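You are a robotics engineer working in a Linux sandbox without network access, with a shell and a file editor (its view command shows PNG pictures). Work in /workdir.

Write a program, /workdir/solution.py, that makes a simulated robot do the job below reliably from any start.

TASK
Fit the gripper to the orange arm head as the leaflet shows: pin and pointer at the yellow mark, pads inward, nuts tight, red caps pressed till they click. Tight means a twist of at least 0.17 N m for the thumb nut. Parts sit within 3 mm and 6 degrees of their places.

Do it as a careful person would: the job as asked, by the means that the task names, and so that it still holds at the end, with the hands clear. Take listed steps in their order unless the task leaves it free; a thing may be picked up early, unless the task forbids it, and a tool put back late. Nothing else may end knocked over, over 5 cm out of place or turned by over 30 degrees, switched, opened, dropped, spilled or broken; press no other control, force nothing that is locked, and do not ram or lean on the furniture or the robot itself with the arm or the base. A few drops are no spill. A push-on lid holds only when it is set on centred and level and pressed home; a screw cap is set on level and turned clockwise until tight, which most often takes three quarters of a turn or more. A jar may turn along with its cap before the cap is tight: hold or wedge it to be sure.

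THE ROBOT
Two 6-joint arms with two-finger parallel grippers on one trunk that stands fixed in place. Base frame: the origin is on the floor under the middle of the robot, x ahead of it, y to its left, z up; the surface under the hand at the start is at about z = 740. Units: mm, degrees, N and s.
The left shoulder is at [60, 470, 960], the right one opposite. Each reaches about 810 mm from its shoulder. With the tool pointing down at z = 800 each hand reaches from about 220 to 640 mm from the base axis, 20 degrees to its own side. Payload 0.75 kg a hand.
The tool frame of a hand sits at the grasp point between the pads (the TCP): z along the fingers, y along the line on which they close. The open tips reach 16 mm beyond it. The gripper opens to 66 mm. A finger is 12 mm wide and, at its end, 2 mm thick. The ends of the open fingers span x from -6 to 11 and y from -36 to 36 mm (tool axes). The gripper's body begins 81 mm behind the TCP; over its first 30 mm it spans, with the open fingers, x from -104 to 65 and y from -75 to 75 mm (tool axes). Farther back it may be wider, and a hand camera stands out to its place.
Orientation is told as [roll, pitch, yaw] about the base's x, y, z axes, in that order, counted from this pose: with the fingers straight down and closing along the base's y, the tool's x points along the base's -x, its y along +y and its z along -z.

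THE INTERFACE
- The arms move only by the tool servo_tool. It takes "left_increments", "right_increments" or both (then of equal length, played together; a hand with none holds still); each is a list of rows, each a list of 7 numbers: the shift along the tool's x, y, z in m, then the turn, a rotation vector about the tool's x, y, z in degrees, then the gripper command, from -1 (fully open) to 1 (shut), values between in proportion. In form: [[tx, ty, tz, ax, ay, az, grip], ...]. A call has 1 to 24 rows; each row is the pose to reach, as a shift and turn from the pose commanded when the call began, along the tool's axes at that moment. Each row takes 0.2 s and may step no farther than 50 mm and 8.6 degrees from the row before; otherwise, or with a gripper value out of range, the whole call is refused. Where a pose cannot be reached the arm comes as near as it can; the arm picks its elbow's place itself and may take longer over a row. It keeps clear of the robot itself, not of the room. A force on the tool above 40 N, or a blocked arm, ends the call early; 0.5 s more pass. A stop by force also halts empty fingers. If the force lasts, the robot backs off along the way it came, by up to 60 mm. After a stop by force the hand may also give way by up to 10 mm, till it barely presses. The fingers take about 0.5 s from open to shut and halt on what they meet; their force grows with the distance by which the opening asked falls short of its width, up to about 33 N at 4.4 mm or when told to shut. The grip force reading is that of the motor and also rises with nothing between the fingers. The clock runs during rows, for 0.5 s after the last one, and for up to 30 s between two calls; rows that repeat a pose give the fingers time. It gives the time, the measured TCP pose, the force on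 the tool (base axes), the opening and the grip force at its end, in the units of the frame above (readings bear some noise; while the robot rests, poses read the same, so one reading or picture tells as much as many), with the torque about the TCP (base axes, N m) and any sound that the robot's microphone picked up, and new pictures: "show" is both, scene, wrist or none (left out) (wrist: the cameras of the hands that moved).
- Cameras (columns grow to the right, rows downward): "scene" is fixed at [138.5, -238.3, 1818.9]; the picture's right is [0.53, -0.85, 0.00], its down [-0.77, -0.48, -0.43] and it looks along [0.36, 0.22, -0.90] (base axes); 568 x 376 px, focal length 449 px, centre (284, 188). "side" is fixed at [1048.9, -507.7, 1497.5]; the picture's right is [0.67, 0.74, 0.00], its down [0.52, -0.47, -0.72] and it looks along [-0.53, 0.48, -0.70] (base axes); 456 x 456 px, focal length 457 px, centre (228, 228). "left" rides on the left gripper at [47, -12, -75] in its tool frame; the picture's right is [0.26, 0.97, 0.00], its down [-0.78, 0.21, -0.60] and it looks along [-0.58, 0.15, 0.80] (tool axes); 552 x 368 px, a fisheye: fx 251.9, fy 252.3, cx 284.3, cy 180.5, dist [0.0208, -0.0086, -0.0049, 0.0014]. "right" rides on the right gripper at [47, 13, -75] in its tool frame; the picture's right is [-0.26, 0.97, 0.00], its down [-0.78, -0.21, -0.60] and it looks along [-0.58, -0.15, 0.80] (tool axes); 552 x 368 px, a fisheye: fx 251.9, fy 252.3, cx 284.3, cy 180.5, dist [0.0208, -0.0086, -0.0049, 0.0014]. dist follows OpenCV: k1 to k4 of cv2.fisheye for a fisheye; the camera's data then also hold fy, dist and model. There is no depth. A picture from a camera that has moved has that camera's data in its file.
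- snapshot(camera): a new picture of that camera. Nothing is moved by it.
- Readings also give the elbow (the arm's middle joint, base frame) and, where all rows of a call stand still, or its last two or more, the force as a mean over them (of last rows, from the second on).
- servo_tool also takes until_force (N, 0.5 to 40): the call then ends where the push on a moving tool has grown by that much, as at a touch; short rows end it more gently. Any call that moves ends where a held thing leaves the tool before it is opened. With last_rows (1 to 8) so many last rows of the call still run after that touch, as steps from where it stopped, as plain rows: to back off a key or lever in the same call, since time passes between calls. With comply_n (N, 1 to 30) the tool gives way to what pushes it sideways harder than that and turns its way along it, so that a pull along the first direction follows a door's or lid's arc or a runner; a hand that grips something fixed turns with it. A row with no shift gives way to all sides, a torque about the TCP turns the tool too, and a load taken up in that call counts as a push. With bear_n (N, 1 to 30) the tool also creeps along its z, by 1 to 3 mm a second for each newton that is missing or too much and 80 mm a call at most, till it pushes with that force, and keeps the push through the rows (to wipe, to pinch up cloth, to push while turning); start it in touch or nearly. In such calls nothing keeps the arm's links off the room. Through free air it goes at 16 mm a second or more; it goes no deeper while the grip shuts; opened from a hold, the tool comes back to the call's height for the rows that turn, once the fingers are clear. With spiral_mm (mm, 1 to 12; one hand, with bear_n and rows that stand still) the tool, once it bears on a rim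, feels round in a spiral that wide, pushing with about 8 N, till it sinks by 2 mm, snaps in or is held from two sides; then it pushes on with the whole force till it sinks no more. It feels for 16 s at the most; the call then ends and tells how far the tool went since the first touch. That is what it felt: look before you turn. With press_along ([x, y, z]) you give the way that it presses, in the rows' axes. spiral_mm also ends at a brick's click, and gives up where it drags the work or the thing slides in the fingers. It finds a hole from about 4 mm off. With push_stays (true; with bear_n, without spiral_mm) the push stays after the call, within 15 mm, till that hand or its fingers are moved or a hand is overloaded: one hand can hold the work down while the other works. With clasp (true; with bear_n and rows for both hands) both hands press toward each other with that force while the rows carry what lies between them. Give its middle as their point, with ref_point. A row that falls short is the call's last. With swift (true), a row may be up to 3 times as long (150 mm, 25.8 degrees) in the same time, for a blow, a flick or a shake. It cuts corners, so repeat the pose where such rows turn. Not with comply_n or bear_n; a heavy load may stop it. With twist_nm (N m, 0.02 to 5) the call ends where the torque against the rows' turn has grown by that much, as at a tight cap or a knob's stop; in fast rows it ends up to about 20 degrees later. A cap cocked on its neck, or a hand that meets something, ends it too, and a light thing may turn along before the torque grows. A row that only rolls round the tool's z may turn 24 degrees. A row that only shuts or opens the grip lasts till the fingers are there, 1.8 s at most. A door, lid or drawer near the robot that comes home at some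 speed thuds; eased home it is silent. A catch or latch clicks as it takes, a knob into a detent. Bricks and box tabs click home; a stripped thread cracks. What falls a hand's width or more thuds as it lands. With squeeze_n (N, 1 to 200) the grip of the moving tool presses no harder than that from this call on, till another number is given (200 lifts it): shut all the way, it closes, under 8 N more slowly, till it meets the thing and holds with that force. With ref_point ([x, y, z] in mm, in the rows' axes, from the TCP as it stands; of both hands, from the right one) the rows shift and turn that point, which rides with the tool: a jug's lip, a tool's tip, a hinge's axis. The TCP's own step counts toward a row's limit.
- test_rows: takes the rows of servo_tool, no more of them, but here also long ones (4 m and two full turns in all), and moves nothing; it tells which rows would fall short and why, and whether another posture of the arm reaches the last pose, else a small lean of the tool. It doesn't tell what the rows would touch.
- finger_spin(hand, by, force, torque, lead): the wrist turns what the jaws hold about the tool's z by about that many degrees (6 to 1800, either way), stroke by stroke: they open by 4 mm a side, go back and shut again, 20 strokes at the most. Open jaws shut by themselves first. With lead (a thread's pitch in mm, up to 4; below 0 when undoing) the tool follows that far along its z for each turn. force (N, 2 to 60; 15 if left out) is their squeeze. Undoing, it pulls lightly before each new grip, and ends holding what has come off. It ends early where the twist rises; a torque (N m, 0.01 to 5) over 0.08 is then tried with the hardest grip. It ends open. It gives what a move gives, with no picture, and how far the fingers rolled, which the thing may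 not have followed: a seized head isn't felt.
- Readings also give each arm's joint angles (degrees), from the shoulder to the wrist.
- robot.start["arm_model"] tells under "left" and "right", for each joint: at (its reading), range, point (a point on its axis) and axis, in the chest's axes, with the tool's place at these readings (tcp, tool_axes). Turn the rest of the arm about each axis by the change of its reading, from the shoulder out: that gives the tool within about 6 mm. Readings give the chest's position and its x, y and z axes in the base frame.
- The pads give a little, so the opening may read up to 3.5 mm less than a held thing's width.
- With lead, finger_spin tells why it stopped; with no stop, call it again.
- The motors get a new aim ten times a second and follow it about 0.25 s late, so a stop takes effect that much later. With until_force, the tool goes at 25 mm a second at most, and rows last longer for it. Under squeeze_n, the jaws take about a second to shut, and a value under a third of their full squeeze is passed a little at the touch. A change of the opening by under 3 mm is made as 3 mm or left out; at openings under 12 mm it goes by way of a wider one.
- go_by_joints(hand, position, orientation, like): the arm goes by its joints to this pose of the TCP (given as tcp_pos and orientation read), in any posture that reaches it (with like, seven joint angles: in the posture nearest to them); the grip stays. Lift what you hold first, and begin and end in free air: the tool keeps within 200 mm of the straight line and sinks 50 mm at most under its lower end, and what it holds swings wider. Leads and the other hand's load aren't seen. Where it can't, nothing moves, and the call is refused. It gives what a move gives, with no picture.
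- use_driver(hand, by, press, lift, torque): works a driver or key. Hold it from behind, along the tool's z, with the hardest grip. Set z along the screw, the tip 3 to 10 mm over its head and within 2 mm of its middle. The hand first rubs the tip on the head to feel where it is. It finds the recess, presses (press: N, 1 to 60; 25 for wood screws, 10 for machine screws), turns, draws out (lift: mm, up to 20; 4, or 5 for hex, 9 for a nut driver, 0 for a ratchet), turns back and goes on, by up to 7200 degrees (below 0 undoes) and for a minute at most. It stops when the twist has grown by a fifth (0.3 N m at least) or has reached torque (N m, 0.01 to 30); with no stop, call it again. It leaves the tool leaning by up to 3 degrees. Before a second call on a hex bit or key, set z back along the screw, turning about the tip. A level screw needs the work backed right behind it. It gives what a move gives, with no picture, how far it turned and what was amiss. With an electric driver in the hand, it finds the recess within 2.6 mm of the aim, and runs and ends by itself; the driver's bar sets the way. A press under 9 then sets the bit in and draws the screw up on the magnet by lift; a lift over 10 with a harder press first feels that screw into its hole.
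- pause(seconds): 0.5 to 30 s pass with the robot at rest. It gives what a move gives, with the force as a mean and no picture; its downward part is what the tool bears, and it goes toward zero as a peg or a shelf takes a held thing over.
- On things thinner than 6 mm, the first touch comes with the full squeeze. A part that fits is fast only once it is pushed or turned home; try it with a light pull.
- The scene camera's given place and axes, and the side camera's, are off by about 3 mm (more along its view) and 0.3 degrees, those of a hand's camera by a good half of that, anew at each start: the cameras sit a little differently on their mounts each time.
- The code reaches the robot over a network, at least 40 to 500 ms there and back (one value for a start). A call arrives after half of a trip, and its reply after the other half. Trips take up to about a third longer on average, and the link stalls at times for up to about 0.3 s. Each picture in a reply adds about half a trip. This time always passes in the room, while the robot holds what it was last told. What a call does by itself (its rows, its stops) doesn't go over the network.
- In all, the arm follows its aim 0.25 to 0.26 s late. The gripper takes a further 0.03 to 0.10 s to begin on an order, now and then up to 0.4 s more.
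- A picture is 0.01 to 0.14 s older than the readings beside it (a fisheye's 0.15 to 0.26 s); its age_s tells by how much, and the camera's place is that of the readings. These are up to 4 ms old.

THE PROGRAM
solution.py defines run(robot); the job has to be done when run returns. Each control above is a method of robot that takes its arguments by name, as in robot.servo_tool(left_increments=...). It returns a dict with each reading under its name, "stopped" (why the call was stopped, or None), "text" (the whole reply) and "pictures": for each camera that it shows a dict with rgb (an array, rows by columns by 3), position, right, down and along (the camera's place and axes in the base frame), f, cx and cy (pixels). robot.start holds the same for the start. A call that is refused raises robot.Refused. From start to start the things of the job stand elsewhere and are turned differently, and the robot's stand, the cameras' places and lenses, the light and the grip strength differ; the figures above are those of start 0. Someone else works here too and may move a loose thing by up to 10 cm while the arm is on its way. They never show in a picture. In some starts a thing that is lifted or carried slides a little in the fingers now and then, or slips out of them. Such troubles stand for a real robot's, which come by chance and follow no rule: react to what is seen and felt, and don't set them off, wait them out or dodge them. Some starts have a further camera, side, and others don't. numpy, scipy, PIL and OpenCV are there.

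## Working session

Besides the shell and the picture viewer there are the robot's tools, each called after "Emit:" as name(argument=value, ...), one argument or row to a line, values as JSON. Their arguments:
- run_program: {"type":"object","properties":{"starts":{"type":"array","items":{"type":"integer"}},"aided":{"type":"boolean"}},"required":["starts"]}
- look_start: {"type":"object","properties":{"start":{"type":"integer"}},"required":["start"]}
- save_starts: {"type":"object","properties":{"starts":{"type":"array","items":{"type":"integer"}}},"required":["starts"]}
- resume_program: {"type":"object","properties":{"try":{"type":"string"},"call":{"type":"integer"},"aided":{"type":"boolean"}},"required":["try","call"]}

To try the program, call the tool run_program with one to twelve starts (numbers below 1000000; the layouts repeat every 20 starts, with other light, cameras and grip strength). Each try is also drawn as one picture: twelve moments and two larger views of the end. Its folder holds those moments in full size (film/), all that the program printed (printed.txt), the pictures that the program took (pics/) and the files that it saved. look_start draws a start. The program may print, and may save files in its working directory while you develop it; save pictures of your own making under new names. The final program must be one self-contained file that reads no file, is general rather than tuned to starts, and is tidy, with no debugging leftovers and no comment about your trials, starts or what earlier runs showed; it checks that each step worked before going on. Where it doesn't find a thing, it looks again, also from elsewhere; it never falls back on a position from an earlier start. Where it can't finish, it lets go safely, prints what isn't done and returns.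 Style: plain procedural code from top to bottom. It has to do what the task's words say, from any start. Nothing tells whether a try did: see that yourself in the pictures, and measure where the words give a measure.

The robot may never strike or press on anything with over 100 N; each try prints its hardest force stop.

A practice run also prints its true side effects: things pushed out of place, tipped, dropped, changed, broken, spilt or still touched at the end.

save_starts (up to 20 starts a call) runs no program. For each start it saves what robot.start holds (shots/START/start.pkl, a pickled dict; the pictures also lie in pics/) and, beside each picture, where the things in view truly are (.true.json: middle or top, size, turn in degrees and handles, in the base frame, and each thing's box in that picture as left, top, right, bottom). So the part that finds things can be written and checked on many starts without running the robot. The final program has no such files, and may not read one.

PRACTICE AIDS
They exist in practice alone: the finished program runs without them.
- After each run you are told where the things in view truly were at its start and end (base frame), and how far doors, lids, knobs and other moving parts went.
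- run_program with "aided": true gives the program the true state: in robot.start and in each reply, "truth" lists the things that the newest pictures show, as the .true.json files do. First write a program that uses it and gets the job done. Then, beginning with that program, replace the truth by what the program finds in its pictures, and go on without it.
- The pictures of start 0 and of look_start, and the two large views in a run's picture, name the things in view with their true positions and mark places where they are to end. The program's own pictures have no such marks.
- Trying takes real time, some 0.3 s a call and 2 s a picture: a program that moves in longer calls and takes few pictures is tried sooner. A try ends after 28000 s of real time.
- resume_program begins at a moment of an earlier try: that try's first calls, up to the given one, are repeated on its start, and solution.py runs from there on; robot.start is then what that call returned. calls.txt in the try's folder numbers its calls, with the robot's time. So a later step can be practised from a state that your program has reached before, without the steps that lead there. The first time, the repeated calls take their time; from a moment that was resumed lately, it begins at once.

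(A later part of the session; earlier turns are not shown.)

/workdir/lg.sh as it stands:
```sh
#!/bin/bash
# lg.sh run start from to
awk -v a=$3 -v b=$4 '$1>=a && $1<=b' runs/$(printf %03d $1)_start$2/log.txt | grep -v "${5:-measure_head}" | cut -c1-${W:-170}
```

View /workdir/runs/031_start205/film.png

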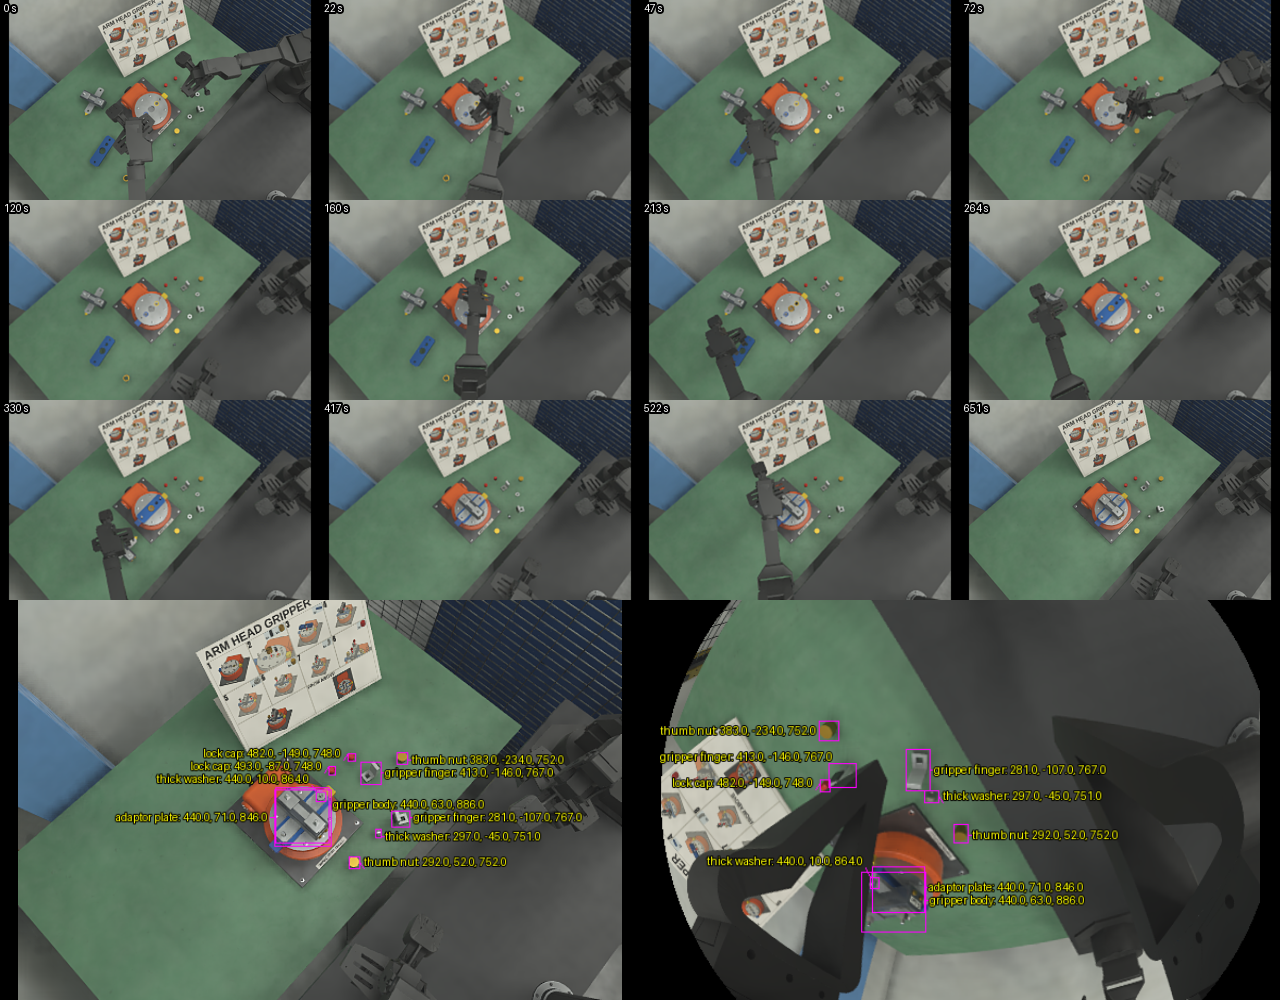

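```bash
cd /workdir && cat src/f_job.py
```

```text
# ---------------------------------------------------------------- measuring close by

def measure_head(view, seat, others=()):
    """The head's pose as this view shows it, surest near this seat."""
    head = world["head"]
    return fit_edges(view, head_model(), head, (2, 2, 1.5, 0.4, 0.4, 0.5), (6, 4, 3, 2, 1.5, 1), others, head @ seat)[1]


def locate(view, kind, near, heights=(0,)):
    """Look for a part at about this pose on the head, or at one of these heights straight above it.

    Gives how well it shows, its pose on the head, and the head's pose.
    """
    model, options = model_of(kind, near), []
    head = measure_head(view, near, solids_of(kind, world["head"] @ near))
    solids, spread = placed(head_model(), head), (0.25, 0.25, 3) if len(heights) > 1 else (2, 2, 0.2)
    for height in heights:
        found, T, _ = fit_edges(view, model, head @ raised(near, height), (*spread, 0.3, 0.3, 1), (5, 3, 2, 1.5, 1), solids)
        colours = match_colours(view, model, T, 0.5, solids, ground=None)[0]
        score = found * min(colours / 0.55, 1) * (1 if height == heights[0] else 0.9)
        options.append((score, inv(head) @ T, head))
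    return max(options, key=lambda option: option[0])


def inspect(hand, kind, seat, heights):
    """Look at a seat from where the hand is and, till the part shows clearly there, from other places. Gives as locate."""
    best = locate(look(hand), kind, seat, heights)
    if best[0] < 0.68:
        for stand in vantages(hand, kind, world["head"] @ seat, 50 + SIZES[kind], obstacles())[:3]:
            best = max(best, locate(look_from(hand, stand), kind, seat, heights), key=lambda option: option[0])
            if best[0] >= 0.68:
                break
    return best


def measure_loose(view, part):
    """Measure a loose part from close by; on the head, against the head. Gives a score, its pose, and its pose in this view."""
    kind, solids = part["kind"], obstacles(part)
    if part["ground"] != "table":
        score, T, head = locate(view, kind, inv(world["head"]) @ part["pose"])
        return score, world["head"] @ T, head @ T
    score, T = measure_part(view, kind, part["pose"], solids)
    spread = (4, 4, 2, 0.01, 0.01, 0.01 if spins_freely(kind, T) else 3)
    return score, T, fit_edges(view, model_of(kind, T), T, spread, (2, 1.5, 1, 1), solids, pose(middle_of(kind, T)))[1]


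def holding(hand, slack=4.5):
    load = arms[hand]["load"]
    return load is not None and abs(reading(hand, "grip_width") - load["width"] + 1) < slack


def measure_load(hand, view):
    """Measure where the held part sits between the fingers, and tell whether they still hold it well.

    It counts as having slid or pivoted only where that fits the picture clearly better.
    """
    load = arms[hand]["load"]
    if not holding(hand):
        raise Trouble(f"the {load['kind']} is not between the fingers")
    model, T, tip, solids = MODELS[load["kind"]], view["tool"] @ load["pose"], view["tool"] @ TIP, head_solids()
    down = -tip[2, :3] * [1, 0, 1] / norm(tip[2, [0, 2]])
    slides = [pose(down * way, (0, angle, 0)) for way in (0, 4, 8, 12, 16) for angle in (0, -7, 7)]
    slides += [pose((0, 0, -back), (0, angle, 0)) @ pose((0, 0, back)) for back in (0, 6) for angle in (-16, 16, -28, 28, -42, 42)]
    slides += [pose((4, 0, 0)), pose((-4, 0, 0)), pose((0, 0, -5))]
    fits = [fit_edges(view, model, T, (1, 1, 1, 0.2, 0.2, 0.3), (4, 3, 2, 1.5, 1, 1), solids, tip)]
    fits += [fit_edges(view, model, tip @ slide @ inv(tip) @ T, (3, 1, 3, 1, 6, 1), (5, 3, 2, 1.5, 1), solids, tip) for slide in slides]
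    scores = [found * np.sqrt(match_colours(view, model, fit, 0.5, solids, None)[0]) - 0.004 * norm(difference(fit, T)[3:])
              for found, fit, _ in fits]
    scores[0] += 0.12
    found, fit, _ = fits[np.argmax(scores)]
    load["pose"] = inv(view["tool"]) @ fit
    return found > 0.35 and holding(hand, 2.5)


# ---------------------------------------------------------------- taking a part and setting it down

def examine(hand, part):
    """Look at a part that may have fallen over from several sides, to tell how it rests. Tells whether it is there."""
    kind, solids = part["kind"], obstacles(part)
    views = [look_from(hand, stand) for stand in vantages(hand, kind, part["pose"], 50, solids)[:3]]
    score, T = tell_rest(views[::-1], kind, middle_of(kind, part["pose"]), solids, part["ground"]) if views else (1, part["pose"])
    part.update(dict(pose=T) if score > 0.55 else dict(sure=0))
    return score > 0.55


def choose(kind, seat):
    """The part of this kind that is easiest to fit, freshly seen from close by, and its next move."""
    for part in world["loose"]:
        part["fresh"] = False
    for attempt in range(9):
        world["loose"] = [part for part in world["loose"] if part["sure"] > 0.2]
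        search(kind, 1, 8)
        if not known(kind):
            raise Missing(f"the {kind} was not found")
        options = [(part, plan(part, seat)) for part in known(kind)]
        part, move = min(options, key=lambda option: option[1]["cost"] - 1.5 * option[0]["fresh"] - 5 * option[0]["sure"])
        hand = move["hand"]
        stands = vantages(hand, kind, part["pose"], 75 + 0.7 * SIZES[kind], obstacles(part))
        near = part["fresh"] and norm(tool(hand)[:3, 3] - part["pose"][:3, 3]) < 250
        if stands and part["ground"] == "table" and not near:
            note_parts(look_from(hand, stands[attempt // 2 % len(stands)]))
            continue
        if kind in world["fallen"] and kind in FALLEN and part["ground"]:
            if not examine(hand, part):
                continue
            move = plan(part, seat)
        if np.isfinite(move["cost"]):
            return part, move
        part["sure"] -= 0.2
        raise Trouble(f"no hand can take and fit the {kind}")
    raise Trouble(f"the {kind} does not show clearly")


def standoff(stand, shape, solids):
    """How far from its grip the open hand waits: above it or, where it comes from the side, behind it."""
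    if stand[2, 2] > -0.55:
        return np.array([0, 0, 8]) - 28 * stand[:3, 2]
    return np.array([0, 0, next((z for z in (26, 40, 54) if clearance(raised(stand, z - 4), shape, solids) > 6), 66)])


def take(part, move):
    """Measure the part from close by, grip it and lift it."""
    hand, grasp, kind = move["hand"], move["grasp"], part["kind"]
    part["pose"], opening = move["start"] @ inv(grasp["tool"]), max(gap(grasp, part["ground"]), grasp["width"] + 4)
    away = standoff(move["start"], hand_points(max(opening, 32)), obstacles(part))
    grip(hand, max(opening, 32), 1)
    travel(hand, within_reach(hand, pose(away) @ move["start"]))
    settle(hand, within_reach(hand, pose(away) @ move["start"]), within=2, tries=2)
    score, found, T = measure_loose(look(hand), part)
    if score < 0.55 or norm(middle_of(kind, T) - middle_of(kind, part["pose"])) > 14 or abs(difference(T, part["pose"])[5]) > 15:
        part["sure"] -= 0.3
        raise Trouble(f"the {kind} is not where it was seen")
    part["pose"], stand, back = found, T @ grasp["tool"], away / norm(away)
    settle(hand, within_reach(hand, pose(away - 4 * back) @ stand), within=1, tries=3)
    grip(hand, opening, 1)
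    glide(hand, stand, 4, free=False)
    if reading(hand, "ft_force")[2] > 6:
        stand = raised(stand, np.clip((tool(hand) - stand)[2, 3] + 1, 0, 2))
    if (tool(hand) - stand)[:3, 3] @ back < 7:
        settle(hand, stand, within=1.1, tries=3)
    if (tool(hand) - stand)[:3, 3] @ back > 4:
        glide(hand, pose(away) @ stand)
        raise Trouble(f"the fingers did not get round the {kind}")
    grip(hand, 0, 4)
    held = inv(tool(hand)) @ T
    held[1, 3] = inv(grasp["tool"])[1, 3] + OFF_CENTRE
    arms[hand]["load"] = dict(grasp, kind=kind, pose=pose(held[:3, 3], twist(inv(grasp["tool"]))[3:]))
    if not holding(hand, 2.5):
        let_go(hand, part["ground"])
        world["fallen"].add(kind)
        raise Trouble(f"the fingers missed the {kind}")
    world["loose"] = [other for other in world["loose"] if other is not part]
    lift(hand, 30 if part["ground"] else DEPTH[kind] + 12)
    if not measure_load(hand, look(hand)):
        raise Trouble(f"the {kind} has slid between the fingers")


def lift(hand, height):
    """Lift what the hand has gripped. A heavy part on the table is first drawn nearer, till the shoulder can lift it."""
    load, solids, start = arms[hand]["load"], obstacles(), tool(hand)
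    shape, inward = hand_points(load["width"], load), -wrist_reach(hand, start) * [1, 1, 0] / norm(wrist_reach(hand, start)[:2])
    if overload(hand, start, load["kind"]) > 2.5:
        ways = [[raised(pose(carried(pose(turn=(0, 0, turn)), way * inward)) @ start, 4) for way in range(0, 81, 10)] for turn in range(-60, 61, 15)]
        clear = [T for way in ways for T in itertools.takewhile(lambda T: clearance(T, shape, solids) > 2, way)]
        glide(hand, min(clear, key=lambda T: overload(hand, T, load["kind"]) + norm((T - start)[:3, 3]) / 20, default=start), 5)
    glide(hand, raised(tool(hand), height), 6)
    if (tool(hand) - start)[2, 3] < 8:
        let_down(hand)
        raise Trouble(f"the {load['kind']} does not come up")


def height_above(hand, place):
    return (tool(hand) @ arms[hand]["load"]["pose"] - place)[2, 3]


def lower(hand, place, height, push=None):
    """Take the held part to this height above its place, and push down there. Gives the height that it has got to.

    The arm only moves up or down. The wrist, which has the least friction, makes up for what the part is off to the side.
    Without a push, the move is taken to end in free air.
    """
    start, level = tool(hand), [0, 1, 5]
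    held = start @ arms[hand]["load"]["pose"]
    miss, J = difference(raised(place, height), held), jacobian(hand, joints(hand), held[:3, 3])[:, 3:]
    trim = 0.7 * np.linalg.solve(J[level].T @ J[level] + 0.4 * np.eye(3), J[level].T @ miss[level])
    path = [q + np.r_[0, 0, 0, trim] for q in straight(hand, start, raised(start, miss[2] - J[2] @ trim), 2.0)]
    forces = list(np.linspace(0, push, 4 + int(push / 4))) if push else []
    follow(hand, path + path[-1:] * len(forces), push is None, [0] * len(path) + forces)
    if not holding(hand):
        raise Trouble(f"the {arms[hand]['load']['kind']} has left the fingers")
    return height_above(hand, place)


def let_go(hand, ground=None):
    """Open the fingers a little and draw them back."""
    load = arms[hand]["load"]
    grip(hand, max(gap(load, ground), load["width"] + 2.5), 3)
    arms[hand]["load"] = None
    glide(hand, raised(tool(hand) @ pose((0, 0, -40)), 8), 6)


def let_down(hand):
    """Lower the held part till it rests on whatever lies below, let go of it, and look for it anew."""
    load, solids, start = arms[hand]["load"], obstacles(), tool(hand)
    shape = hand_points(load["width"], load)
    depth = next(depth for depth in itertools.count(0, 2) if clearance(raised(start, -depth), shape, solids) < 1)
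    glide(hand, raised(start, -depth), 6, free=False)
    let_go(hand, "table")
    recover(hand, load["kind"])


def set_down(hand, place, ground):
    """Set the held part down at this pose, on the table or on the flange, and see that it stays so."""
    load = arms[hand]["load"]
    travel(hand, raised(place, 20) @ inv(load["pose"]))
    measure_load(hand, look(hand))
    settle(hand, raised(place, 14) @ inv(load["pose"]), load["pose"], 1.5, 2)
    lower(hand, place, 6)
    if lower(hand, place, -2, 1.5) > 6:
        lower(hand, place, 40, 0)
        raise Trouble(f"something is in the way of the {load['kind']}")
    let_go(hand, ground)
    part = dict(kind=load["kind"], pose=place, ground=ground, sure=0.75)
    score, found, _ = measure_loose(look(hand), part)
    world["loose"].append(dict(part, pose=found) if score > 0.55 else part)
    if score <= 0.55:
        world["fallen"].add(load["kind"])


def put_aside(hand):
    """Set the held part down on a free spot, upright if it can be, or else where it is."""
    load, solids = arms[hand]["load"], obstacles()
    kind, grasp = load["kind"], dict(load, tool=inv(load["pose"]))
    for rests, height in itertools.product(([np.eye(4)], FALLEN.get(kind, [])), (0, 2.5, 5)):
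        options = [(*best_stand(hand, kind, dict(place, pose=raised(place["pose"], height)), grasp, solids), place["ground"])
                   for place in free_places(kind, rests, solids)]
        options = [(cost + norm((stand - tool(hand))[:3, 3]) / 60, stand, ground) for cost, stand, ground in options if np.isfinite(cost)]
        if options and holding(hand):
            _, stand, ground = min(options, key=lambda option: option[0])
            try:
                return set_down(hand, raised(stand @ load["pose"], -height), ground)
            except Trouble as trouble:
                print(f"Trying elsewhere: {trouble}")
    let_down(hand)


# ---------------------------------------------------------------- fitting a part

def sight_seat(hand, seat):
    """Measure the held part and the head in one picture. Gives the seat's pose."""
    load, view = arms[hand]["load"], look(hand)
    if not measure_load(hand, view):
        raise Trouble(f"the {load['kind']} has slid between the fingers")
    held = view["tool"] @ load["pose"]
    place = measure_head(view, seat, placed(MODELS[load["kind"]], held)) @ seat
    if load["kind"] in ROUND:
        load["pose"] = load["pose"] @ pose(turn=(0, 0, yaw_of(inv(held) @ place)))
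    return place


def align(hand, seat):
    """Hold the part just above its seat, by sight. Gives the seat's pose as seen from there."""
    load = arms[hand]["load"]
    place, height = world["head"] @ seat, DEPTH[load["kind"]] + HOVER
    for _ in range(4):
        stand = place @ inv(load["pose"])
        if norm(wrist_reach(hand, raised(stand, height))) > 603 or clearance(stand, hand_points(load["width"] - 2), head_solids()) < -2.5:
            raise Trouble(f"the {load['kind']} cannot be fitted as it is held")
        if off_centre(hand, place) > 8:
            travel(hand, raised(stand, height + 8))
        settle(hand, raised(stand, height), load["pose"], 1.8, 3)
        place = sight_seat(hand, seat)
        miss = twist(inv(raised(place, height)) @ tool(hand) @ load["pose"])
        if norm(miss[:2]) < 4 and norm(miss[3:]) < 2:
            settle(hand, raised(place, height - 1) @ inv(load["pose"]), load["pose"], 1.6, 2)
            return place
    raise Trouble(f"the {load['kind']} does not come to rest over its seat")


def off_centre(hand, place):
    return norm((tool(hand) @ arms[hand]["load"]["pose"] - place)[:2, 3])


def enter(hand, place):
    """Lower the held part onto its seat and push lightly. Tells whether it has gone in; a nut, whether its thread has taken."""
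    kind = arms[hand]["load"]["kind"]
    depth = DEPTH[kind]
    for _ in range(3):
        lower(hand, place, min(height_above(hand, place) - 0.5, depth + 3))
        if off_centre(hand, place) < 1 or height_above(hand, place) < depth + 2:
            break
    if height_above(hand, place) > depth + 8 or off_centre(hand, place) > 4:
        return False
    height = lower(hand, place, depth - 2, 2.5)
    if kind == "nut":
        return off_centre(hand, place) < 1.7 and start_thread(hand, place)
    if height > depth - 4.5 and off_centre(hand, place) < 3.5:
        height = lower(hand, place, height - 1.5, 4)
    return height < depth - 4 and off_centre(hand, place) < 3.5


def slide_home(hand, place):
    """Take a part that has gone in down to its seat, pushing a little harder where it sticks. Tells whether it got there."""
    height, push, most = height_above(hand, place), 2, 4 if arms[hand]["load"]["kind"] == "finger" else 8
    while height > 1.5 and push <= most and off_centre(hand, place) < 4.5:
        before, height = height, lower(hand, place, max(height - 9, -1), push)
        push += 2 * (before - height < 1.5)
    return abs(lower(hand, place, height, 0)) < 4 and off_centre(hand, place) < 4.5


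def insert(hand, seat):
    """Put the held part into its seat; a nut only onto its stud. Where it lands on the rim, lift it and try again nearby."""
    kind, world["clicked"] = arms[hand]["load"]["kind"], False
    for aim in [(0, 0)] * 3 + [(1, 0), (-1, 0), (0, 1), (0, -1), (0, 0), (-1.6, -1), (1.6, 1), (1.6, -1), (-1.6, 1)]:
        place = pose((*aim, 0)) @ align(hand, seat)
        if enter(hand, place) and (kind == "nut" or slide_home(hand, place)):
            return
        lower(hand, tool(hand) @ arms[hand]["load"]["pose"], DEPTH[kind] + HOVER - height_above(hand, place), 0)
    raise Trouble(f"the {kind} does not go into its seat")


# ---------------------------------------------------------------- turning a nut
# The tool leans, so it swings round the stud's axis, stroke by stroke. Once the nut is tight, the fingers slip over its
# twelve corners, and the twist rises and falls every 30 degrees.

PITCH = 1.25
TIGHT = 0.17 + 0.11  # N m: the twist asked for, and what the joints' friction adds to the reading


def turn(hand, place, angle, push=0.0):
    """Swing the tool clockwise round the stud, following the thread. Gives the twist that it holds at the end."""
    T, axis = tool(hand), pose(place[:3, 3])
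    poses = [axis @ pose((0, 0, -step * PITCH / 360), (0, 0, -step)) @ inv(axis) @ T for step in range(8, angle + 1, 8)]
    follow(hand, [backward(hand, within_reach(hand, T, 603)) for T in poses], False, push)
    return reading(hand, "torque")[2]


def start_thread(hand, place):
    """Give the held nut its first turn, and try it with a light pull. Tells whether it stays on its stud."""
    turn(hand, place, FIRST_TURN, 2)
    start = tool(hand)
    glide(hand, raised(start, 4), 2, free=False, push=-3)
    if (tool(hand) - start)[2, 3] > 2.5 and holding(hand):
        return False
    glide(hand, start, free=False)
    return True


def longest_stroke(hand, place):
    """The tool's yaws and its lean for the longest clockwise stroke that this hand can make on a nut."""
    heading = np.degrees(np.arctan2(*(place[:3, 3] - shoulder(hand))[1::-1]))
    solids, shape, best = obstacles(), hand_points(34), ([], 0)
    for lean in (0, 8, 16, 24, 31, 38):
        yaws = []
        for yaw in np.arange(heading + 88, heading - 89, -8):
            T = tool_at(place[:3, 3] + [0, 0, 12], yaw, lean)
            yaws = yaws + [yaw] if strain(hand, raised(T, DEPTH["nut"])) < 6 and clearance(T, shape, solids) > 1.5 else []
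            if len(yaws) > len(best[0]) + 2 * (lean > 16):
                best = (yaws, lean)
    return best


def tighten(seat):
    """Screw down the nut that stands on this stud till it takes the twist asked for."""
    strokes = {hand: longest_stroke(hand, world["head"] @ seat) for hand in HANDS}
    hand = max(HANDS, key=lambda hand: len(strokes[hand][0]))
    yaws, lean = strokes[hand]
    stroke = 8 * (len(yaws) - 1)
    if stroke < 40:
        raise Trouble("no hand can turn the nut")
    above = tool_at((world["head"] @ seat)[:3, 3] + [0, 0, 48], yaws[len(yaws) // 2], lean)
    grip(hand, 34, 1)
    travel(hand, above)
    score, nut, head = locate(look(hand), "nut", seat, (7, 3.5, 0))
    place, left = (head, np.clip((nut - seat)[2, 3], 0, 8)) if score > 0.55 else (world["head"], 7)
    place, way, tight = place @ seat, yaws[len(yaws) // 2::-1], False
    glide(hand, tool_at(place[:3, 3] + [0, 0, 12 + left], way[0], lean), 5)
    while not tight and left > -4:
        poses = [tool_at(place[:3, 3] + [0, 0, 12 + max(left, 0)], yaw, lean) for yaw in way]
        follow(hand, [backward(hand, T) for T in poses])
        settle(hand, poses[-1], within=1.5, tries=2)
        grip(hand, 0, 3)
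        if abs(reading(hand, "grip_width") - 23) > 3:
            break
        twists = [turn(hand, place, 8) for _ in range(4 if left < 2 else 0)]
        tight = max(twists, default=0) > TIGHT
        turn(hand, place, min(stroke - 8 * len(twists), 32 if tight else stroke), 2 if left > 6 else 0)
        grip(hand, 34, 2)
        left, way = left - stroke * PITCH / 360, yaws[::-1]
    grip(hand, 34, 1)
    glide(hand, raised(tool(hand), 40), 6)
    score, nut, _ = inspect(hand, "nut", seat, (0, 3.5, 7))
    if not tight or score < 0.55 or (nut - seat)[2, 3] > 2:
        raise Trouble("the nut is not tight")


# ---------------------------------------------------------------- pressing a cap

def press_cap(seat):
    """Press the cap that stands on this post with the shut fingertips, ever harder, till it clicks."""
    if world["clicked"]:
        return
    place, solids = dict(pose=raised(world["head"] @ seat, -3), ground=None), [dict(s, margin=1.5) for s in head_solids()]
    ways = [dict(tool=tool_at((0, 0, 17), 0, lean) @ pose((-4.9, 0, 0)), width=0, lean=lean) for lean in range(12, 73, 6)]
    cost, stand, hand = min(((*best_stand(hand, "cap", place, way, solids), hand) for hand in HANDS for way in ways),
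                            key=lambda option: option[0])
    if not np.isfinite(cost):
        raise Trouble("no hand can press the cap")
    wait = pose(standoff(stand, hand_points(0), solids) + [0, 0, 6]) @ stand
    grip(hand, 0, 3)
    travel(hand, wait)
    score, cap, head = locate(look(hand), "cap", seat, (1, 4, 7))
    if score > 0.25:
        stand = raised(head @ inv(world["head"]) @ stand, 3 + np.clip((cap - seat)[2, 3], 0, 8))
        glide(hand, raised(stand, 8), 5)
        settle(hand, raised(stand, 6), within=1.2, tries=3)
        glide(hand, stand, 2, free=False)
        for force in (6, 11, 16, 21, 25):
            if not world["clicked"]:
                follow(hand, [backward(hand, raised(stand, -1))] * 4, False, np.linspace(force - 4, force, 4))
        glide(hand, raised(stand, 8), 2)
        glide(hand, wait, 5)
    score, cap, _ = inspect(hand, "cap", seat, (0, 4, 8))
    if score < 0.55 and not world["clicked"]:
        recover(hand, "cap")
        persist(bring, "cap", seat)
    if not world["clicked"] or score < 0.55 or (cap - seat)[2, 3] > 3:
        raise Trouble("the cap has not clicked home")


# ---------------------------------------------------------------- the job

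def check_seat(hand, kind, seat):
    """See that the part which this hand has just left sits in its seat; a nut only on its stud."""
    score, T, _ = inspect(hand, kind, seat, (7, 3.5) if kind == "nut" else np.arange(0, DEPTH[kind] + 2, 4))
    if score < 0.55:
        recover(hand, kind)
        raise Trouble(f"the {kind} does not show in its seat")
    if kind not in ("nut", "cap") and norm((T - seat)[:3, 3]) > 3.5:
        world["loose"].append(dict(kind=kind, pose=world["head"] @ T, ground=None, sure=1.0))
        raise Trouble(f"the {kind} is not down in its seat")


def bring(kind, seat):
    """Take a part of this kind to its seat, by way of other places if need be."""
    for world["detours"] in range(6):
        part, move = choose(kind, seat)
        hand, place = move["hand"], move["end"] @ inv(move["grasp"]["tool"])
        world["tried"].append((hand, move["grasp"]["lean"]))
        take(part, move)
        if move["ground"]:
            set_down(hand, place, move["ground"])
            world["tried"].pop()
            continue
        try:
            insert(hand, inv(world["head"]) @ place)
        except Trouble:
            if holding(hand) or off_centre(hand, place) > 10:
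                raise
        let_go(hand)
        return check_seat(hand, kind, seat)
    raise Trouble(f"the {kind} does not get to its seat")


def free_hands():
    """After a step that did not work: set down what the hands still hold, and look for what they have lost."""
    for hand in HANDS:
        load = arms[hand]["load"]
        if holding(hand):
            put_aside(hand)
        elif load:
            arms[hand]["load"] = None
            recover(hand, load["kind"])


def persist(step, *arguments, tries=3):
    """Do a step, and do it again where it does not work."""
    for attempt in range(1, tries + 1):
        try:
            free_hands()
            return step(*arguments)
        except (Trouble, world["robot"].Refused) as trouble:
            if attempt == tries or isinstance(trouble, Missing):
                raise
            print(f"Trying again: {trouble}")


def begin(robot):
    world.update(robot=robot, reading=robot.start, greens={}, head=None, fitted=[], loose=[], fallen=set(), walls=[],
                 searches=1, clicked=False)
    for hand in HANDS:
        mount = pose((47.15, -12.5 * SIDE[hand], -75.4), twist(inv(read_pose(hand)) @ camera_pose(robot.start["pictures"][hand]))[3:])
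        arms[hand] = {"given mount": mount, "mount": mount, "offsets": np.zeros(6), "load": None, "opening": 66.0}
    for hand in HANDS:
        take_over(hand)


def survey():
    """Find the head, calibrate both arms on it, and map the table and the parts."""
    views = [look("scene")]
    score, head = find_head(views[0])
    for hand in HANDS:
        if score < 0.5:
            score, head = best_of([(score, head)] + [find_head(view) for view in overview(hand, 1)])
    if score < 0.5:
        raise Trouble("the arm head was not found")
    world.update(head=head, sightings=[], calibration=np.r_[head[:3, 3], yaw_of(head), np.zeros(24)])
    world["first guess"] = world["calibration"].copy()
    for hand in HANDS:
        calibrate(hand)
        views += overview(hand, 0)
    world["table"], world["walls"] = map_table(views, head_solids())
    for view in views[1:]:
        note_parts(view)


def fit_part(kind, seat):
    world["tried"] = []
    persist(bring, kind, seat, tries=7)
    if kind in ("nut", "cap"):
        persist(tighten if kind == "nut" else press_cap, seat)
    world["fitted"].append((kind, seat))


def withdraw(hand):
    """Set down what this hand holds, and take it to its rest."""
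    if holding(hand):
        put_aside(hand)
    arms[hand]["load"] = None
    park(hand)


def run(robot):
    begin(robot)
    try:
        persist(survey)
        for kind, seat in STEPS:
            fit_part(kind, seat)
    except (Trouble, robot.Refused) as trouble:
        print(f"Not done: {', '.join(kinds_left())} ({trouble})")
    for hand in HANDS:
        try:
            withdraw(hand)
        except (Trouble, robot.Refused) as trouble:
            print(f"The {hand} hand is not at its rest ({trouble})")
```

```bash
cd /workdir && ./lg.sh 31 205 170 301 XXXX; cat src/e_plan.py
```

```text
 171 lift over0.0 -> 0.0 [ 2.9 -0.1 31.7]
 172 load v39 f1.00 (tight 0.74 wide 0.73) [ 0.   0.8 -0.1  0.2  0.4 -0.1] w41.7 t0.4 
 177 load v40 f1.00 (tight 0.75 wide 0.74) [ 0.1 -0.1 -0.1  0.1  0.1 -0. ] w41.7 t0.1 
 177 measure_head f0.93 [ 0.2  0.4  0.  -0.2  0.   0. ]
 178 lower 28.0 () -> 26.0 xy[0.6 0.1]
 179 lower 23.0 (2.5,) -> 18.8 xy[-0.6 -0.2]
 179 enter True 
 180 lower 9.8 (2,) -> 7.4 xy[-0.3 -0.1]
 181 lower -1.0 (np.int64(2),) -> -0.4 xy[0.5 0.4]
 182 lower -0.4 (0,) -> -0.0 xy[0.3 0.1]
 185 measure_head f0.92 [-0.1  0.3 -0.1 -0.  -0.1  0.1]
 185 locate v41 0.83 [-0.1  0.3 -0.6] e [0.83 0.83 0.55 0.45] c [0.93 0.93 0.91 0.81] 
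 188 note_parts v42 wa0.86(292,-43) wa0.85(339,-157) nu0.81(379,-228) fi0.80(273,-110) nu0.77(288,54) ca0.75(479,-145) fi0.60(411,-133)
 188 choose ==== washer <292.2 -44.0 739.9 y0.0 t0.0> left lean12 cost4.4  t375
 191 part v43 0.82 [-0.1  0.9 -0.3  0.   0.   0. ] 
 198   [st] stopped in row 6 (left hand): the held thing left the tool; the commanded pose is now the measured one
199 Trying again: the washer is not between the fingers
 202 note_parts v45 nu0.84(289,54) wa0.79(339,-157) nu0.79(379,-229) fi0.76(273,-110) fi0.72(412,-133) ca0.70(479,-145)
 205 note_parts v46 wa0.84(339,-156) fi0.80(273,-109) ca0.75(479,-145) nu0.64(380,-228) wa0.32(600,-265)
 210 note_parts v47 nu0.83(383,-230) ca0.75(492,-84) ca0.75(481,-146) fi0.75(415,-135) wa0.71(343,-159)
 210 choose ==== washer <343.8 -159.4 739.9 y0.0 t0.0> right lean18 cost4.8  t422
 213 part v48 0.92 [-1.8 -0.1 -0.4  0.   0.   0. ] 
 220 load v49 f1.00 (tight 0.75 wide 0.78) [-0.2  0.2 -0.2 -0.  -0.   0. ] w21.0 t0.5 
 224 load v50 f1.00 (tight 0.84 wide 0.83) [ 0.1  0.2  0.2 -0.  -0.   0. ] w21.0 t0.4 
 224 measure_head f0.77 [ 0.6  0.4  0.3 -0.5  0.1  0.1]
 225 lower 20.0 () -> 21.0 xy[0.1 0.1]
 226 lower 15.0 (2.5,) -> 11.4 xy[-0.8 -0.3]
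 226 enter True 
 227 lower 2.4 (2,) -> 0.0 xy[-0.6 -0.3]
 228 lower 0.0 (0,) -> 0.1 xy[-0.3  0. ]
 231 measure_head f0.79 [ 0.9  0.3 -0.  -0.4  0.2  0.2]
 231 locate v51 0.48 [-0.   0.  -1.8] e [0.48 0.42 0.35 0.35] c [0.93 0.82 0.65 0.65] 
 234 measure_head f0.74 [ 1.4 -0.5 -0.7 -0.1  0.   0.3]
 234 locate v52 0.61 [-0.  -0.  -1.1] e [0.61 0.42 0.41 0.38] c [0.94 0.91 0.86 0.73] 
 237 measure_head f0.80 [ 0.6  0.2 -0.4 -0.2  0.   0.1]
 237 locate v53 0.73 [-0.1  0.  -0.6] e [0.73 0.42 0.43 0.29] c [0.91 0.86 0.83 0.32] 
 240 note_parts v54 wa0.26(600,-265)
240 Trying again: no hand can take and fit the washer
 251 note_parts v55 nu0.83(288,55) wa0.50(588,171 t0 dark)
 251 note_parts v56 wa0.40(588,171 t0 dark)
 251 note_parts v57 ca0.69(490,-83) wa0.32(588,171 t0 dark)
 251 choose ==== washer <588.2 171.7 750.1 y0.0 t0.0> left lean18 cost4.5  t507
 254 measure_head f0.00 [ 0.  0.  0. -0. -0.  0.]
 254 locate v58 0.14 [-1.6 -1.6 -0. ] e [0.14] c [0.56] 
254 Trying again: the washer is not where it was seen
 266 note_parts v59 fi0.71(415,-137) fi0.71(277,-113) nu0.70(384,-233)
 266 note_parts v60 nu0.80(384,-232) nu0.78(292,51) fi0.73(415,-136) ca0.64(482,-148) ca0.61(493,-85)
 266 note_parts v61 ca0.63(482,-146) ca0.62(492,-84) wa0.49(476,50 t0 grey)
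266 Trying again: no hand can take and fit the washer
266 Trying again: no hand can take and fit the washer
 277 note_parts v62 wa0.57(345,173 t0 dark)
 277 note_parts v63 
 277 note_parts v64 
 277 choose ==== washer <345.9 173.7 750.0 y-0.0 t0.0> left lean-6 cost4.7  t585
 280 measure_head f1.00 [-0.3  0.8  0.1 -0.1 -0.   0.1]
 280 locate v65 0.26 [ 0.2 -0.2 -0. ] e [0.26] c [0.62] 
280 Trying again: the washer is not where it was seen
 280 choose ==== washer <345.9 173.7 750.0 y95.0 t0.0> left lean12 cost5.9  t599
 283 measure_head f0.71 [-1.2 -0.2 -0.2 -0.3  0.   0.2]
 283 locate v66 0.20 [-0.1 -0.   0. ] e [0.2] c [0.6] 
283 Trying again: the washer is not where it was seen
 294 note_parts v67 fi0.69(278,-115) wa0.42(354,-31 t0 dark)
 294 note_parts v68 nu0.81(385,-234) fi0.71(416,-139) ca0.63(483,-150)
 294 note_parts v69 
 294 choose ==== washer <354.8 -31.6 749.9 y-0.0 t0.0> left lean-18 cost6.1  t624
 299 measure_head f0.00 [ 0.  0.  0.  0.  0. -0.]
 299 locate v70 0.29 [ 1.  -0.8  0. ] e [0.29] c [0.66] 
299 Not done: washer, nut, nut, finger, finger, cap, cap (the washer is not where it was seen)
301 calls 301 views 71 cpu 154 time 650.5 settle [0.72 1.01]
# ---------------------------------------------------------------- keeping track of the loose parts
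# A loose part has a kind, a pose, and the ground that it rests on (None: it is stuck in its seat).

# The steps of the leaflet: each part and its seat on the head.
STEPS = [("pin", upright(0, -PIN_Y, -14.5)), ("ring", upright(0, 0, -13.5)), ("plate", upright(0, 0, 0, -90)),
         ("body", upright(0, 0, 12, -90)), ("washer", upright(0, -STUD_Y, 20)), ("washer", upright(0, STUD_Y, 20)),
         ("nut", upright(0, -STUD_Y, 29)), ("nut", upright(0, STUD_Y, 29)),
         ("finger", upright(POST_X, 0, 59.5, -90)), ("finger", upright(-POST_X, 0, 59.5, 90)),
         ("cap", upright(POST_X, 0, 71.7)), ("cap", upright(-POST_X, 0, 71.7))]


def kinds_left():
    return [kind for kind, _ in STEPS[len(world["fitted"]):]]


def known(kind):
    return [part for part in world["loose"] if part["kind"] == kind]


def missing(kind):
    return kinds_left().count(kind) - len(known(kind))


def overlap(a, b):
    return distances(solids_of(b["kind"], b["pose"]), middle_of(a["kind"], a["pose"])[None] * [1, 1, 0])[0] < 8


def note_parts(view):
    """Bring the list of loose parts up to date with this view."""
    head, eye, kinds = head_solids(), view["pose"][:3, 3], sorted(set(kinds_left()))
    area = (world["walls"][0][1] > 6) & (world["table"] > 4) & (np.hypot(MAP_X - eye[0], MAP_Y - eye[1]) < 450)
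    parts = find_parts(view, kinds, head, area)
    for kind in world["fallen"].intersection(kinds):
        parts += find_fallen(view, kind, obstacles(*known(kind)), area)
    for part in world["loose"]:
        kind, T, ground = part["kind"], part["pose"], part["ground"]
        if not ground or norm(T[:3, 3] - eye) > 420 or share_shown(view, kind, T, obstacles(part)) < 0.7:
            parts.append(dict(part, fresh=not ground))
        elif match_colours(view, model_of(kind, T), T, 12, head, ground)[0] > 0.45:
            parts.append(dict(part, fresh=True, sure=0.8 * part["sure"]))
    world["loose"] = kept = []
    for part in sorted(parts, key=lambda part: -part["sure"]):
        if missing(part["kind"]) and part["sure"] > 0.25 and not any(overlap(part, p) or overlap(p, part) for p in kept):
            kept.append(part)


def overview(hand, variant):
    """Views of the table on this hand's side, from places that differ with the variant."""
    y, yaw = ((250, 0), (130, -25), (370, 15), (60, -50))[variant % 4]
    views = []
    for x, lean in ((260, 0), (390, 0), (500, 5)):
        T = within_reach(hand, tool_at((x - 15 * (variant % 3), y * SIDE[hand], 985), yaw * SIDE[hand], lean), 590)
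        if np.isfinite(strain(hand, T)):
            views.append(look_from(hand, T))
    return views


def search(kind, count, rounds):
    """Look over the table, from ever new places, till so many parts of this kind are known."""
    for attempt in range(rounds):
        if len(known(kind)) >= count:
            return
        if attempt == 2:
            world["fallen"].add(kind)
        world["searches"] += 1
        for view in overview(HANDS[world["searches"] % 2], world["searches"] // 2):
            note_parts(view)


def recover(hand, kind):
    """Look for a part that has dropped: below the hand, then round the head, then all over the table."""
    world["fallen"].add(kind)
    below = upright(*(tool(hand) @ TIP)[:2, 3], TABLE_Z)
    places = [world["head"]] if distances(head_solids(), below[None, :3, 3])[0] < 0 else [below, world["head"]]
    for place in places:
        for stand in vantages(hand, kind, place, 130, obstacles())[:3]:
            if missing(kind):
                note_parts(look_from(hand, stand))
    search(kind, kinds_left().count(kind), 4)


# ---------------------------------------------------------------- choosing a hand and a grip
# The flange lies at the edge of the arms' reach, so the tool mostly has to lean. A part that no hand can both take and
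# fit is first set down in a better place, and one that has fallen over is stood up by the same means.

# Where the fingertips go on each part: x, y, the height from above and from below, the tool's turns, the part's width,
# and the least and the most that the tool may lean against the part's upright.
HOLDS = {"pin": [(0, 0, 15.3, 9.7, (0,), 12, -90, 90)], "ring": [(0, 0, 14.8, 9.2, (0,), 28, -90, 90)],
         "plate": [(0, 0, 2, 2, (0, 180), 50, -54, 54)],
         "body": [(0, 0, 20, 20, (90, 270), 42, -54, 54),
                  (29, 0, 1.5, 1.5, (0,), 32, -54, -12), (29, 0, 1.5, 1.5, (180,), 32, 24, 54),
                  (-29, 0, 1.5, 1.5, (180,), 32, -54, -12), (-29, 0, 1.5, 1.5, (0,), 32, 24, 54)],
         "washer": [(0, 0, 1.5, 1.5, (0,), 22, -54, 54)], "nut": [(0, 0, 11, 22, (0,), 24, -174, 180)],
         "finger": [(0, -19.6, 33, 33, (90, 270), 24, -174, 180), (0, -21.6, 35, 45, (0, 180), 12.7, -90, 90)],
         "cap": [(0, 0, 6, 13, (0,), 18, -174, 180)]}
MOST_LEAN = dict.fromkeys(MODELS, 55) | dict(finger=91, cap=91)  # a cap behind its finger is only reached from the side

# How far above its seat each part first meets what takes it.
DEPTH = dict(pin=14.5, ring=13.5, plate=37, body=25, washer=17, nut=8, finger=21, cap=9.5)
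HOVER = 7.0
FIRST_TURN = 40  # a nut is turned this far before the fingers first let go of it


def grasps(kind):
    """All ways to hold a part, each with the tool's pose in the part's frame and the lever that makes the part pivot."""
    ways = []
    for x, y, low, high, yaws, width, least, most in HOLDS[kind]:
        for yaw, lean in itertools.product(yaws, range(least, most + 1, 6)):
            height = np.interp(abs(lean), (0, 50, 130, 180), (low, low + 3.8, high - 3.8, high))
            beyond = 4 * np.sign(lean) * (55 < abs(lean) < 125)
            ways.append(dict(tool=upright(x, y, height, yaw) @ tool_at((beyond, 0, 0), 0, lean), width=width, lean=lean,
                             lever=abs(carried(upright(0, 0, 0, -yaw), (x, y, 0))[0])))
    return ways


def symmetries(kind):
    """The turns about its own axes that leave a part as it is."""
    turns = [pose(turn=(0, 0, turn)) for turn in (range(0, 360, 5) if kind in ROUND else (0,))]
    flip = pose(2 * MIDDLES[kind], (0, 180, 0))
    return np.array(turns + [T @ flip for T in turns if kind in REVERSIBLE])


GRASPS, SYMMETRIES = ({kind: table(kind) for kind in MODELS} for table in (grasps, symmetries))


def gap(grasp, ground):
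    """How far the fingers open round a part that rests on this ground, or in its seat."""
    return min(grasp["width"] + (16 if ground == "table" else 11 if ground else 7 if grasp["lean"] < 55 else -1), 66)


def stands_at(hand, kind, place, ways):
    """For each of these grasps: the tool poses that hold a part at this place, and how awkward each is for the arm."""
    T = place["pose"]
    stands = (T @ SYMMETRIES[kind]) @ np.array([grasp["tool"] for grasp in ways])[:, None]
    lean = np.degrees(np.arctan2(-stands[..., 2, 0], -stands[..., 2, 2]))
    fine = (abs(stands[..., 2, 1]) < 0.07) & (abs(lean) < MOST_LEAN[kind])
    fine[fine] = (stands[fine][:, 2] @ HAND_CORNERS.T).min(1) > TABLE_Z
    if place["ground"]:
        onward, weight, blind = pose((0, 0, 40)), 0.5, 0
    else:
        onward = T @ pose((0, 0, DEPTH[kind] + HOVER), (0, 0, -FIRST_TURN * (kind == "nut"))) @ inv(T)
        weight, blind = 1, (np.minimum(lean[fine], 0) / 20) ** 2
    costs = np.full(fine.shape, np.inf)
    costs[fine] = weight * (strain(hand, stands[fine]) + strain(hand, onward @ stands[fine])) + (lean[fine] / 45) ** 2 + blind
    return stands, costs


def best_stand(hand, kind, place, grasp, solids):
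    """The cost of holding a part at this place with this grasp, clear of the solids, and the tool's best pose for that."""
    (stands,), (costs,) = stands_at(hand, kind, place, [grasp])
    shape, best = hand_points([gap(grasp, place["ground"]), grasp["width"] - 3]), (np.inf, None)
    for i in np.argsort(costs):
        if costs[i] >= best[0] - 0.05:
            break
        room = clearance(raised(stands[i], 6), shape, solids)
        cost = costs[i] + (max(6 - room, 0) / 2) ** 2 + overload(hand, stands[i], kind) ** 2 * (0.15 if place["ground"] else 0.6)
        if cost < best[0] and room > 0.2 and clearance(stands[i], shape, solids) > 0.2:
            best = (cost, stands[i])
    return best


def free_places(kind, rests, solids):
    """Places near the table's middle, and for a cap on the flange, where this part would rest clear of the others."""
    cells = map_points(np.ones(MAP_X.shape, bool), TABLE_Z)
    room = np.minimum.reduce([distances(solids, cells).reshape(MAP_X.shape), world["walls"][0][1] - 10, world["table"] + 4])
    poses = [spun(kind, resting(kind, rest, np.array([0, 0, TABLE_Z])), turn)
             for rest in rests for turn in ((0,) if spins_freely(kind, rest) else range(0, 360, 30))]
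    spots = np.array([(x, y, 0) for x in range(270, 560, 15) for y in range(-400, 401, 15)], float)
    spare = np.array([on_map(room, (spots[:, None] + carried(T, OUTLINES[kind])).reshape(-1, 3)).reshape(len(spots), -1).min(1) for T in poses])
    rank, chosen, places = np.hypot(spots[:, 0] - 330, spots[:, 1]) - 2 * np.minimum(spare.max(0), 45), [], []
    for i in np.argsort(rank):
        if len(chosen) < 12 and spare[:, i].max() > 12 and all(norm(spots[i] - other) > 60 for other in chosen):
            chosen.append(spots[i])
            places += [dict(pose=pose(spots[i]) @ T, ground="table") for T, left in zip(poses, spare[:, i]) if left > 12]
    if kind == "cap":
        flange = [world["head"] @ upright(a * x, b * y, 0) for a, b in itertools.product((1, -1), (1, -1)) for x, y in ((49, 44), (40, 52))]
        places += [dict(pose=T, ground="grey") for T in flange if distances(solids, T[None, :3, 3] + [0, 0, 5])[0] > 4]
    return places


def plan(part, seat):
    """The first move of the cheapest chain of moves that takes this part to its seat; its cost is infinite if there is none.

    The chain runs through a graph of places and of ways to hold the part. Its links are checked for room when first used.
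    """
    kind, solids = part["kind"], obstacles(part)
    rests = [np.eye(4)] + (FALLEN[kind] if part["pose"][2, 2] < 0.9 else [])
    places = [part, dict(pose=world["head"] @ seat, ground=None)] + free_places(kind, rests, solids)
    ways, count, stands = list(itertools.product(HANDS, GRASPS[kind])), len(places), {}
    extra = np.add.outer([2 + world["detours"] + (place["pose"][2, 2] < 0.9) for place in places], [g["lever"] / 10 for _, g in ways])
    extra[0] += [sum(2 * np.exp(-((grasp["lean"] - lean) / 10) ** 2) for used, lean in world["tried"] if used == hand) for hand, grasp in ways]
    costs = extra + [np.concatenate([stands_at(hand, kind, place, GRASPS[kind])[1].min(1) for hand in HANDS]) for place in places]
    rows, columns = np.nonzero(np.isfinite(costs))
    graph = csr_matrix((costs[rows, columns], (rows, count + columns)), (count + len(ways),) * 2)
    while True:
        totals, following = dijkstra(graph, directed=False, indices=1, return_predecessors=True)
        if not np.isfinite(totals[0]):
            return dict(cost=np.inf, hand=HANDS[int(part["pose"][1, 3] < 0)])
        chain = [0]
        while chain[-1] != 1:
            chain.append(following[chain[-1]])
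        fresh = [(place, way - count) for place, way in map(sorted, zip(chain, chain[1:])) if (place, way - count) not in stands]
        if not fresh:
            way, target = chain[1] - count, chain[2]
            return dict(cost=totals[0], hand=ways[way][0], grasp=ways[way][1], start=stands[0, way], end=stands[target, way],
                        ground=places[target]["ground"])
        for place, way in fresh:
            cost, stands[place, way] = best_stand(ways[way][0], kind, places[place], ways[way][1], solids)
            graph[place, count + way] = cost + extra[place, way]
```

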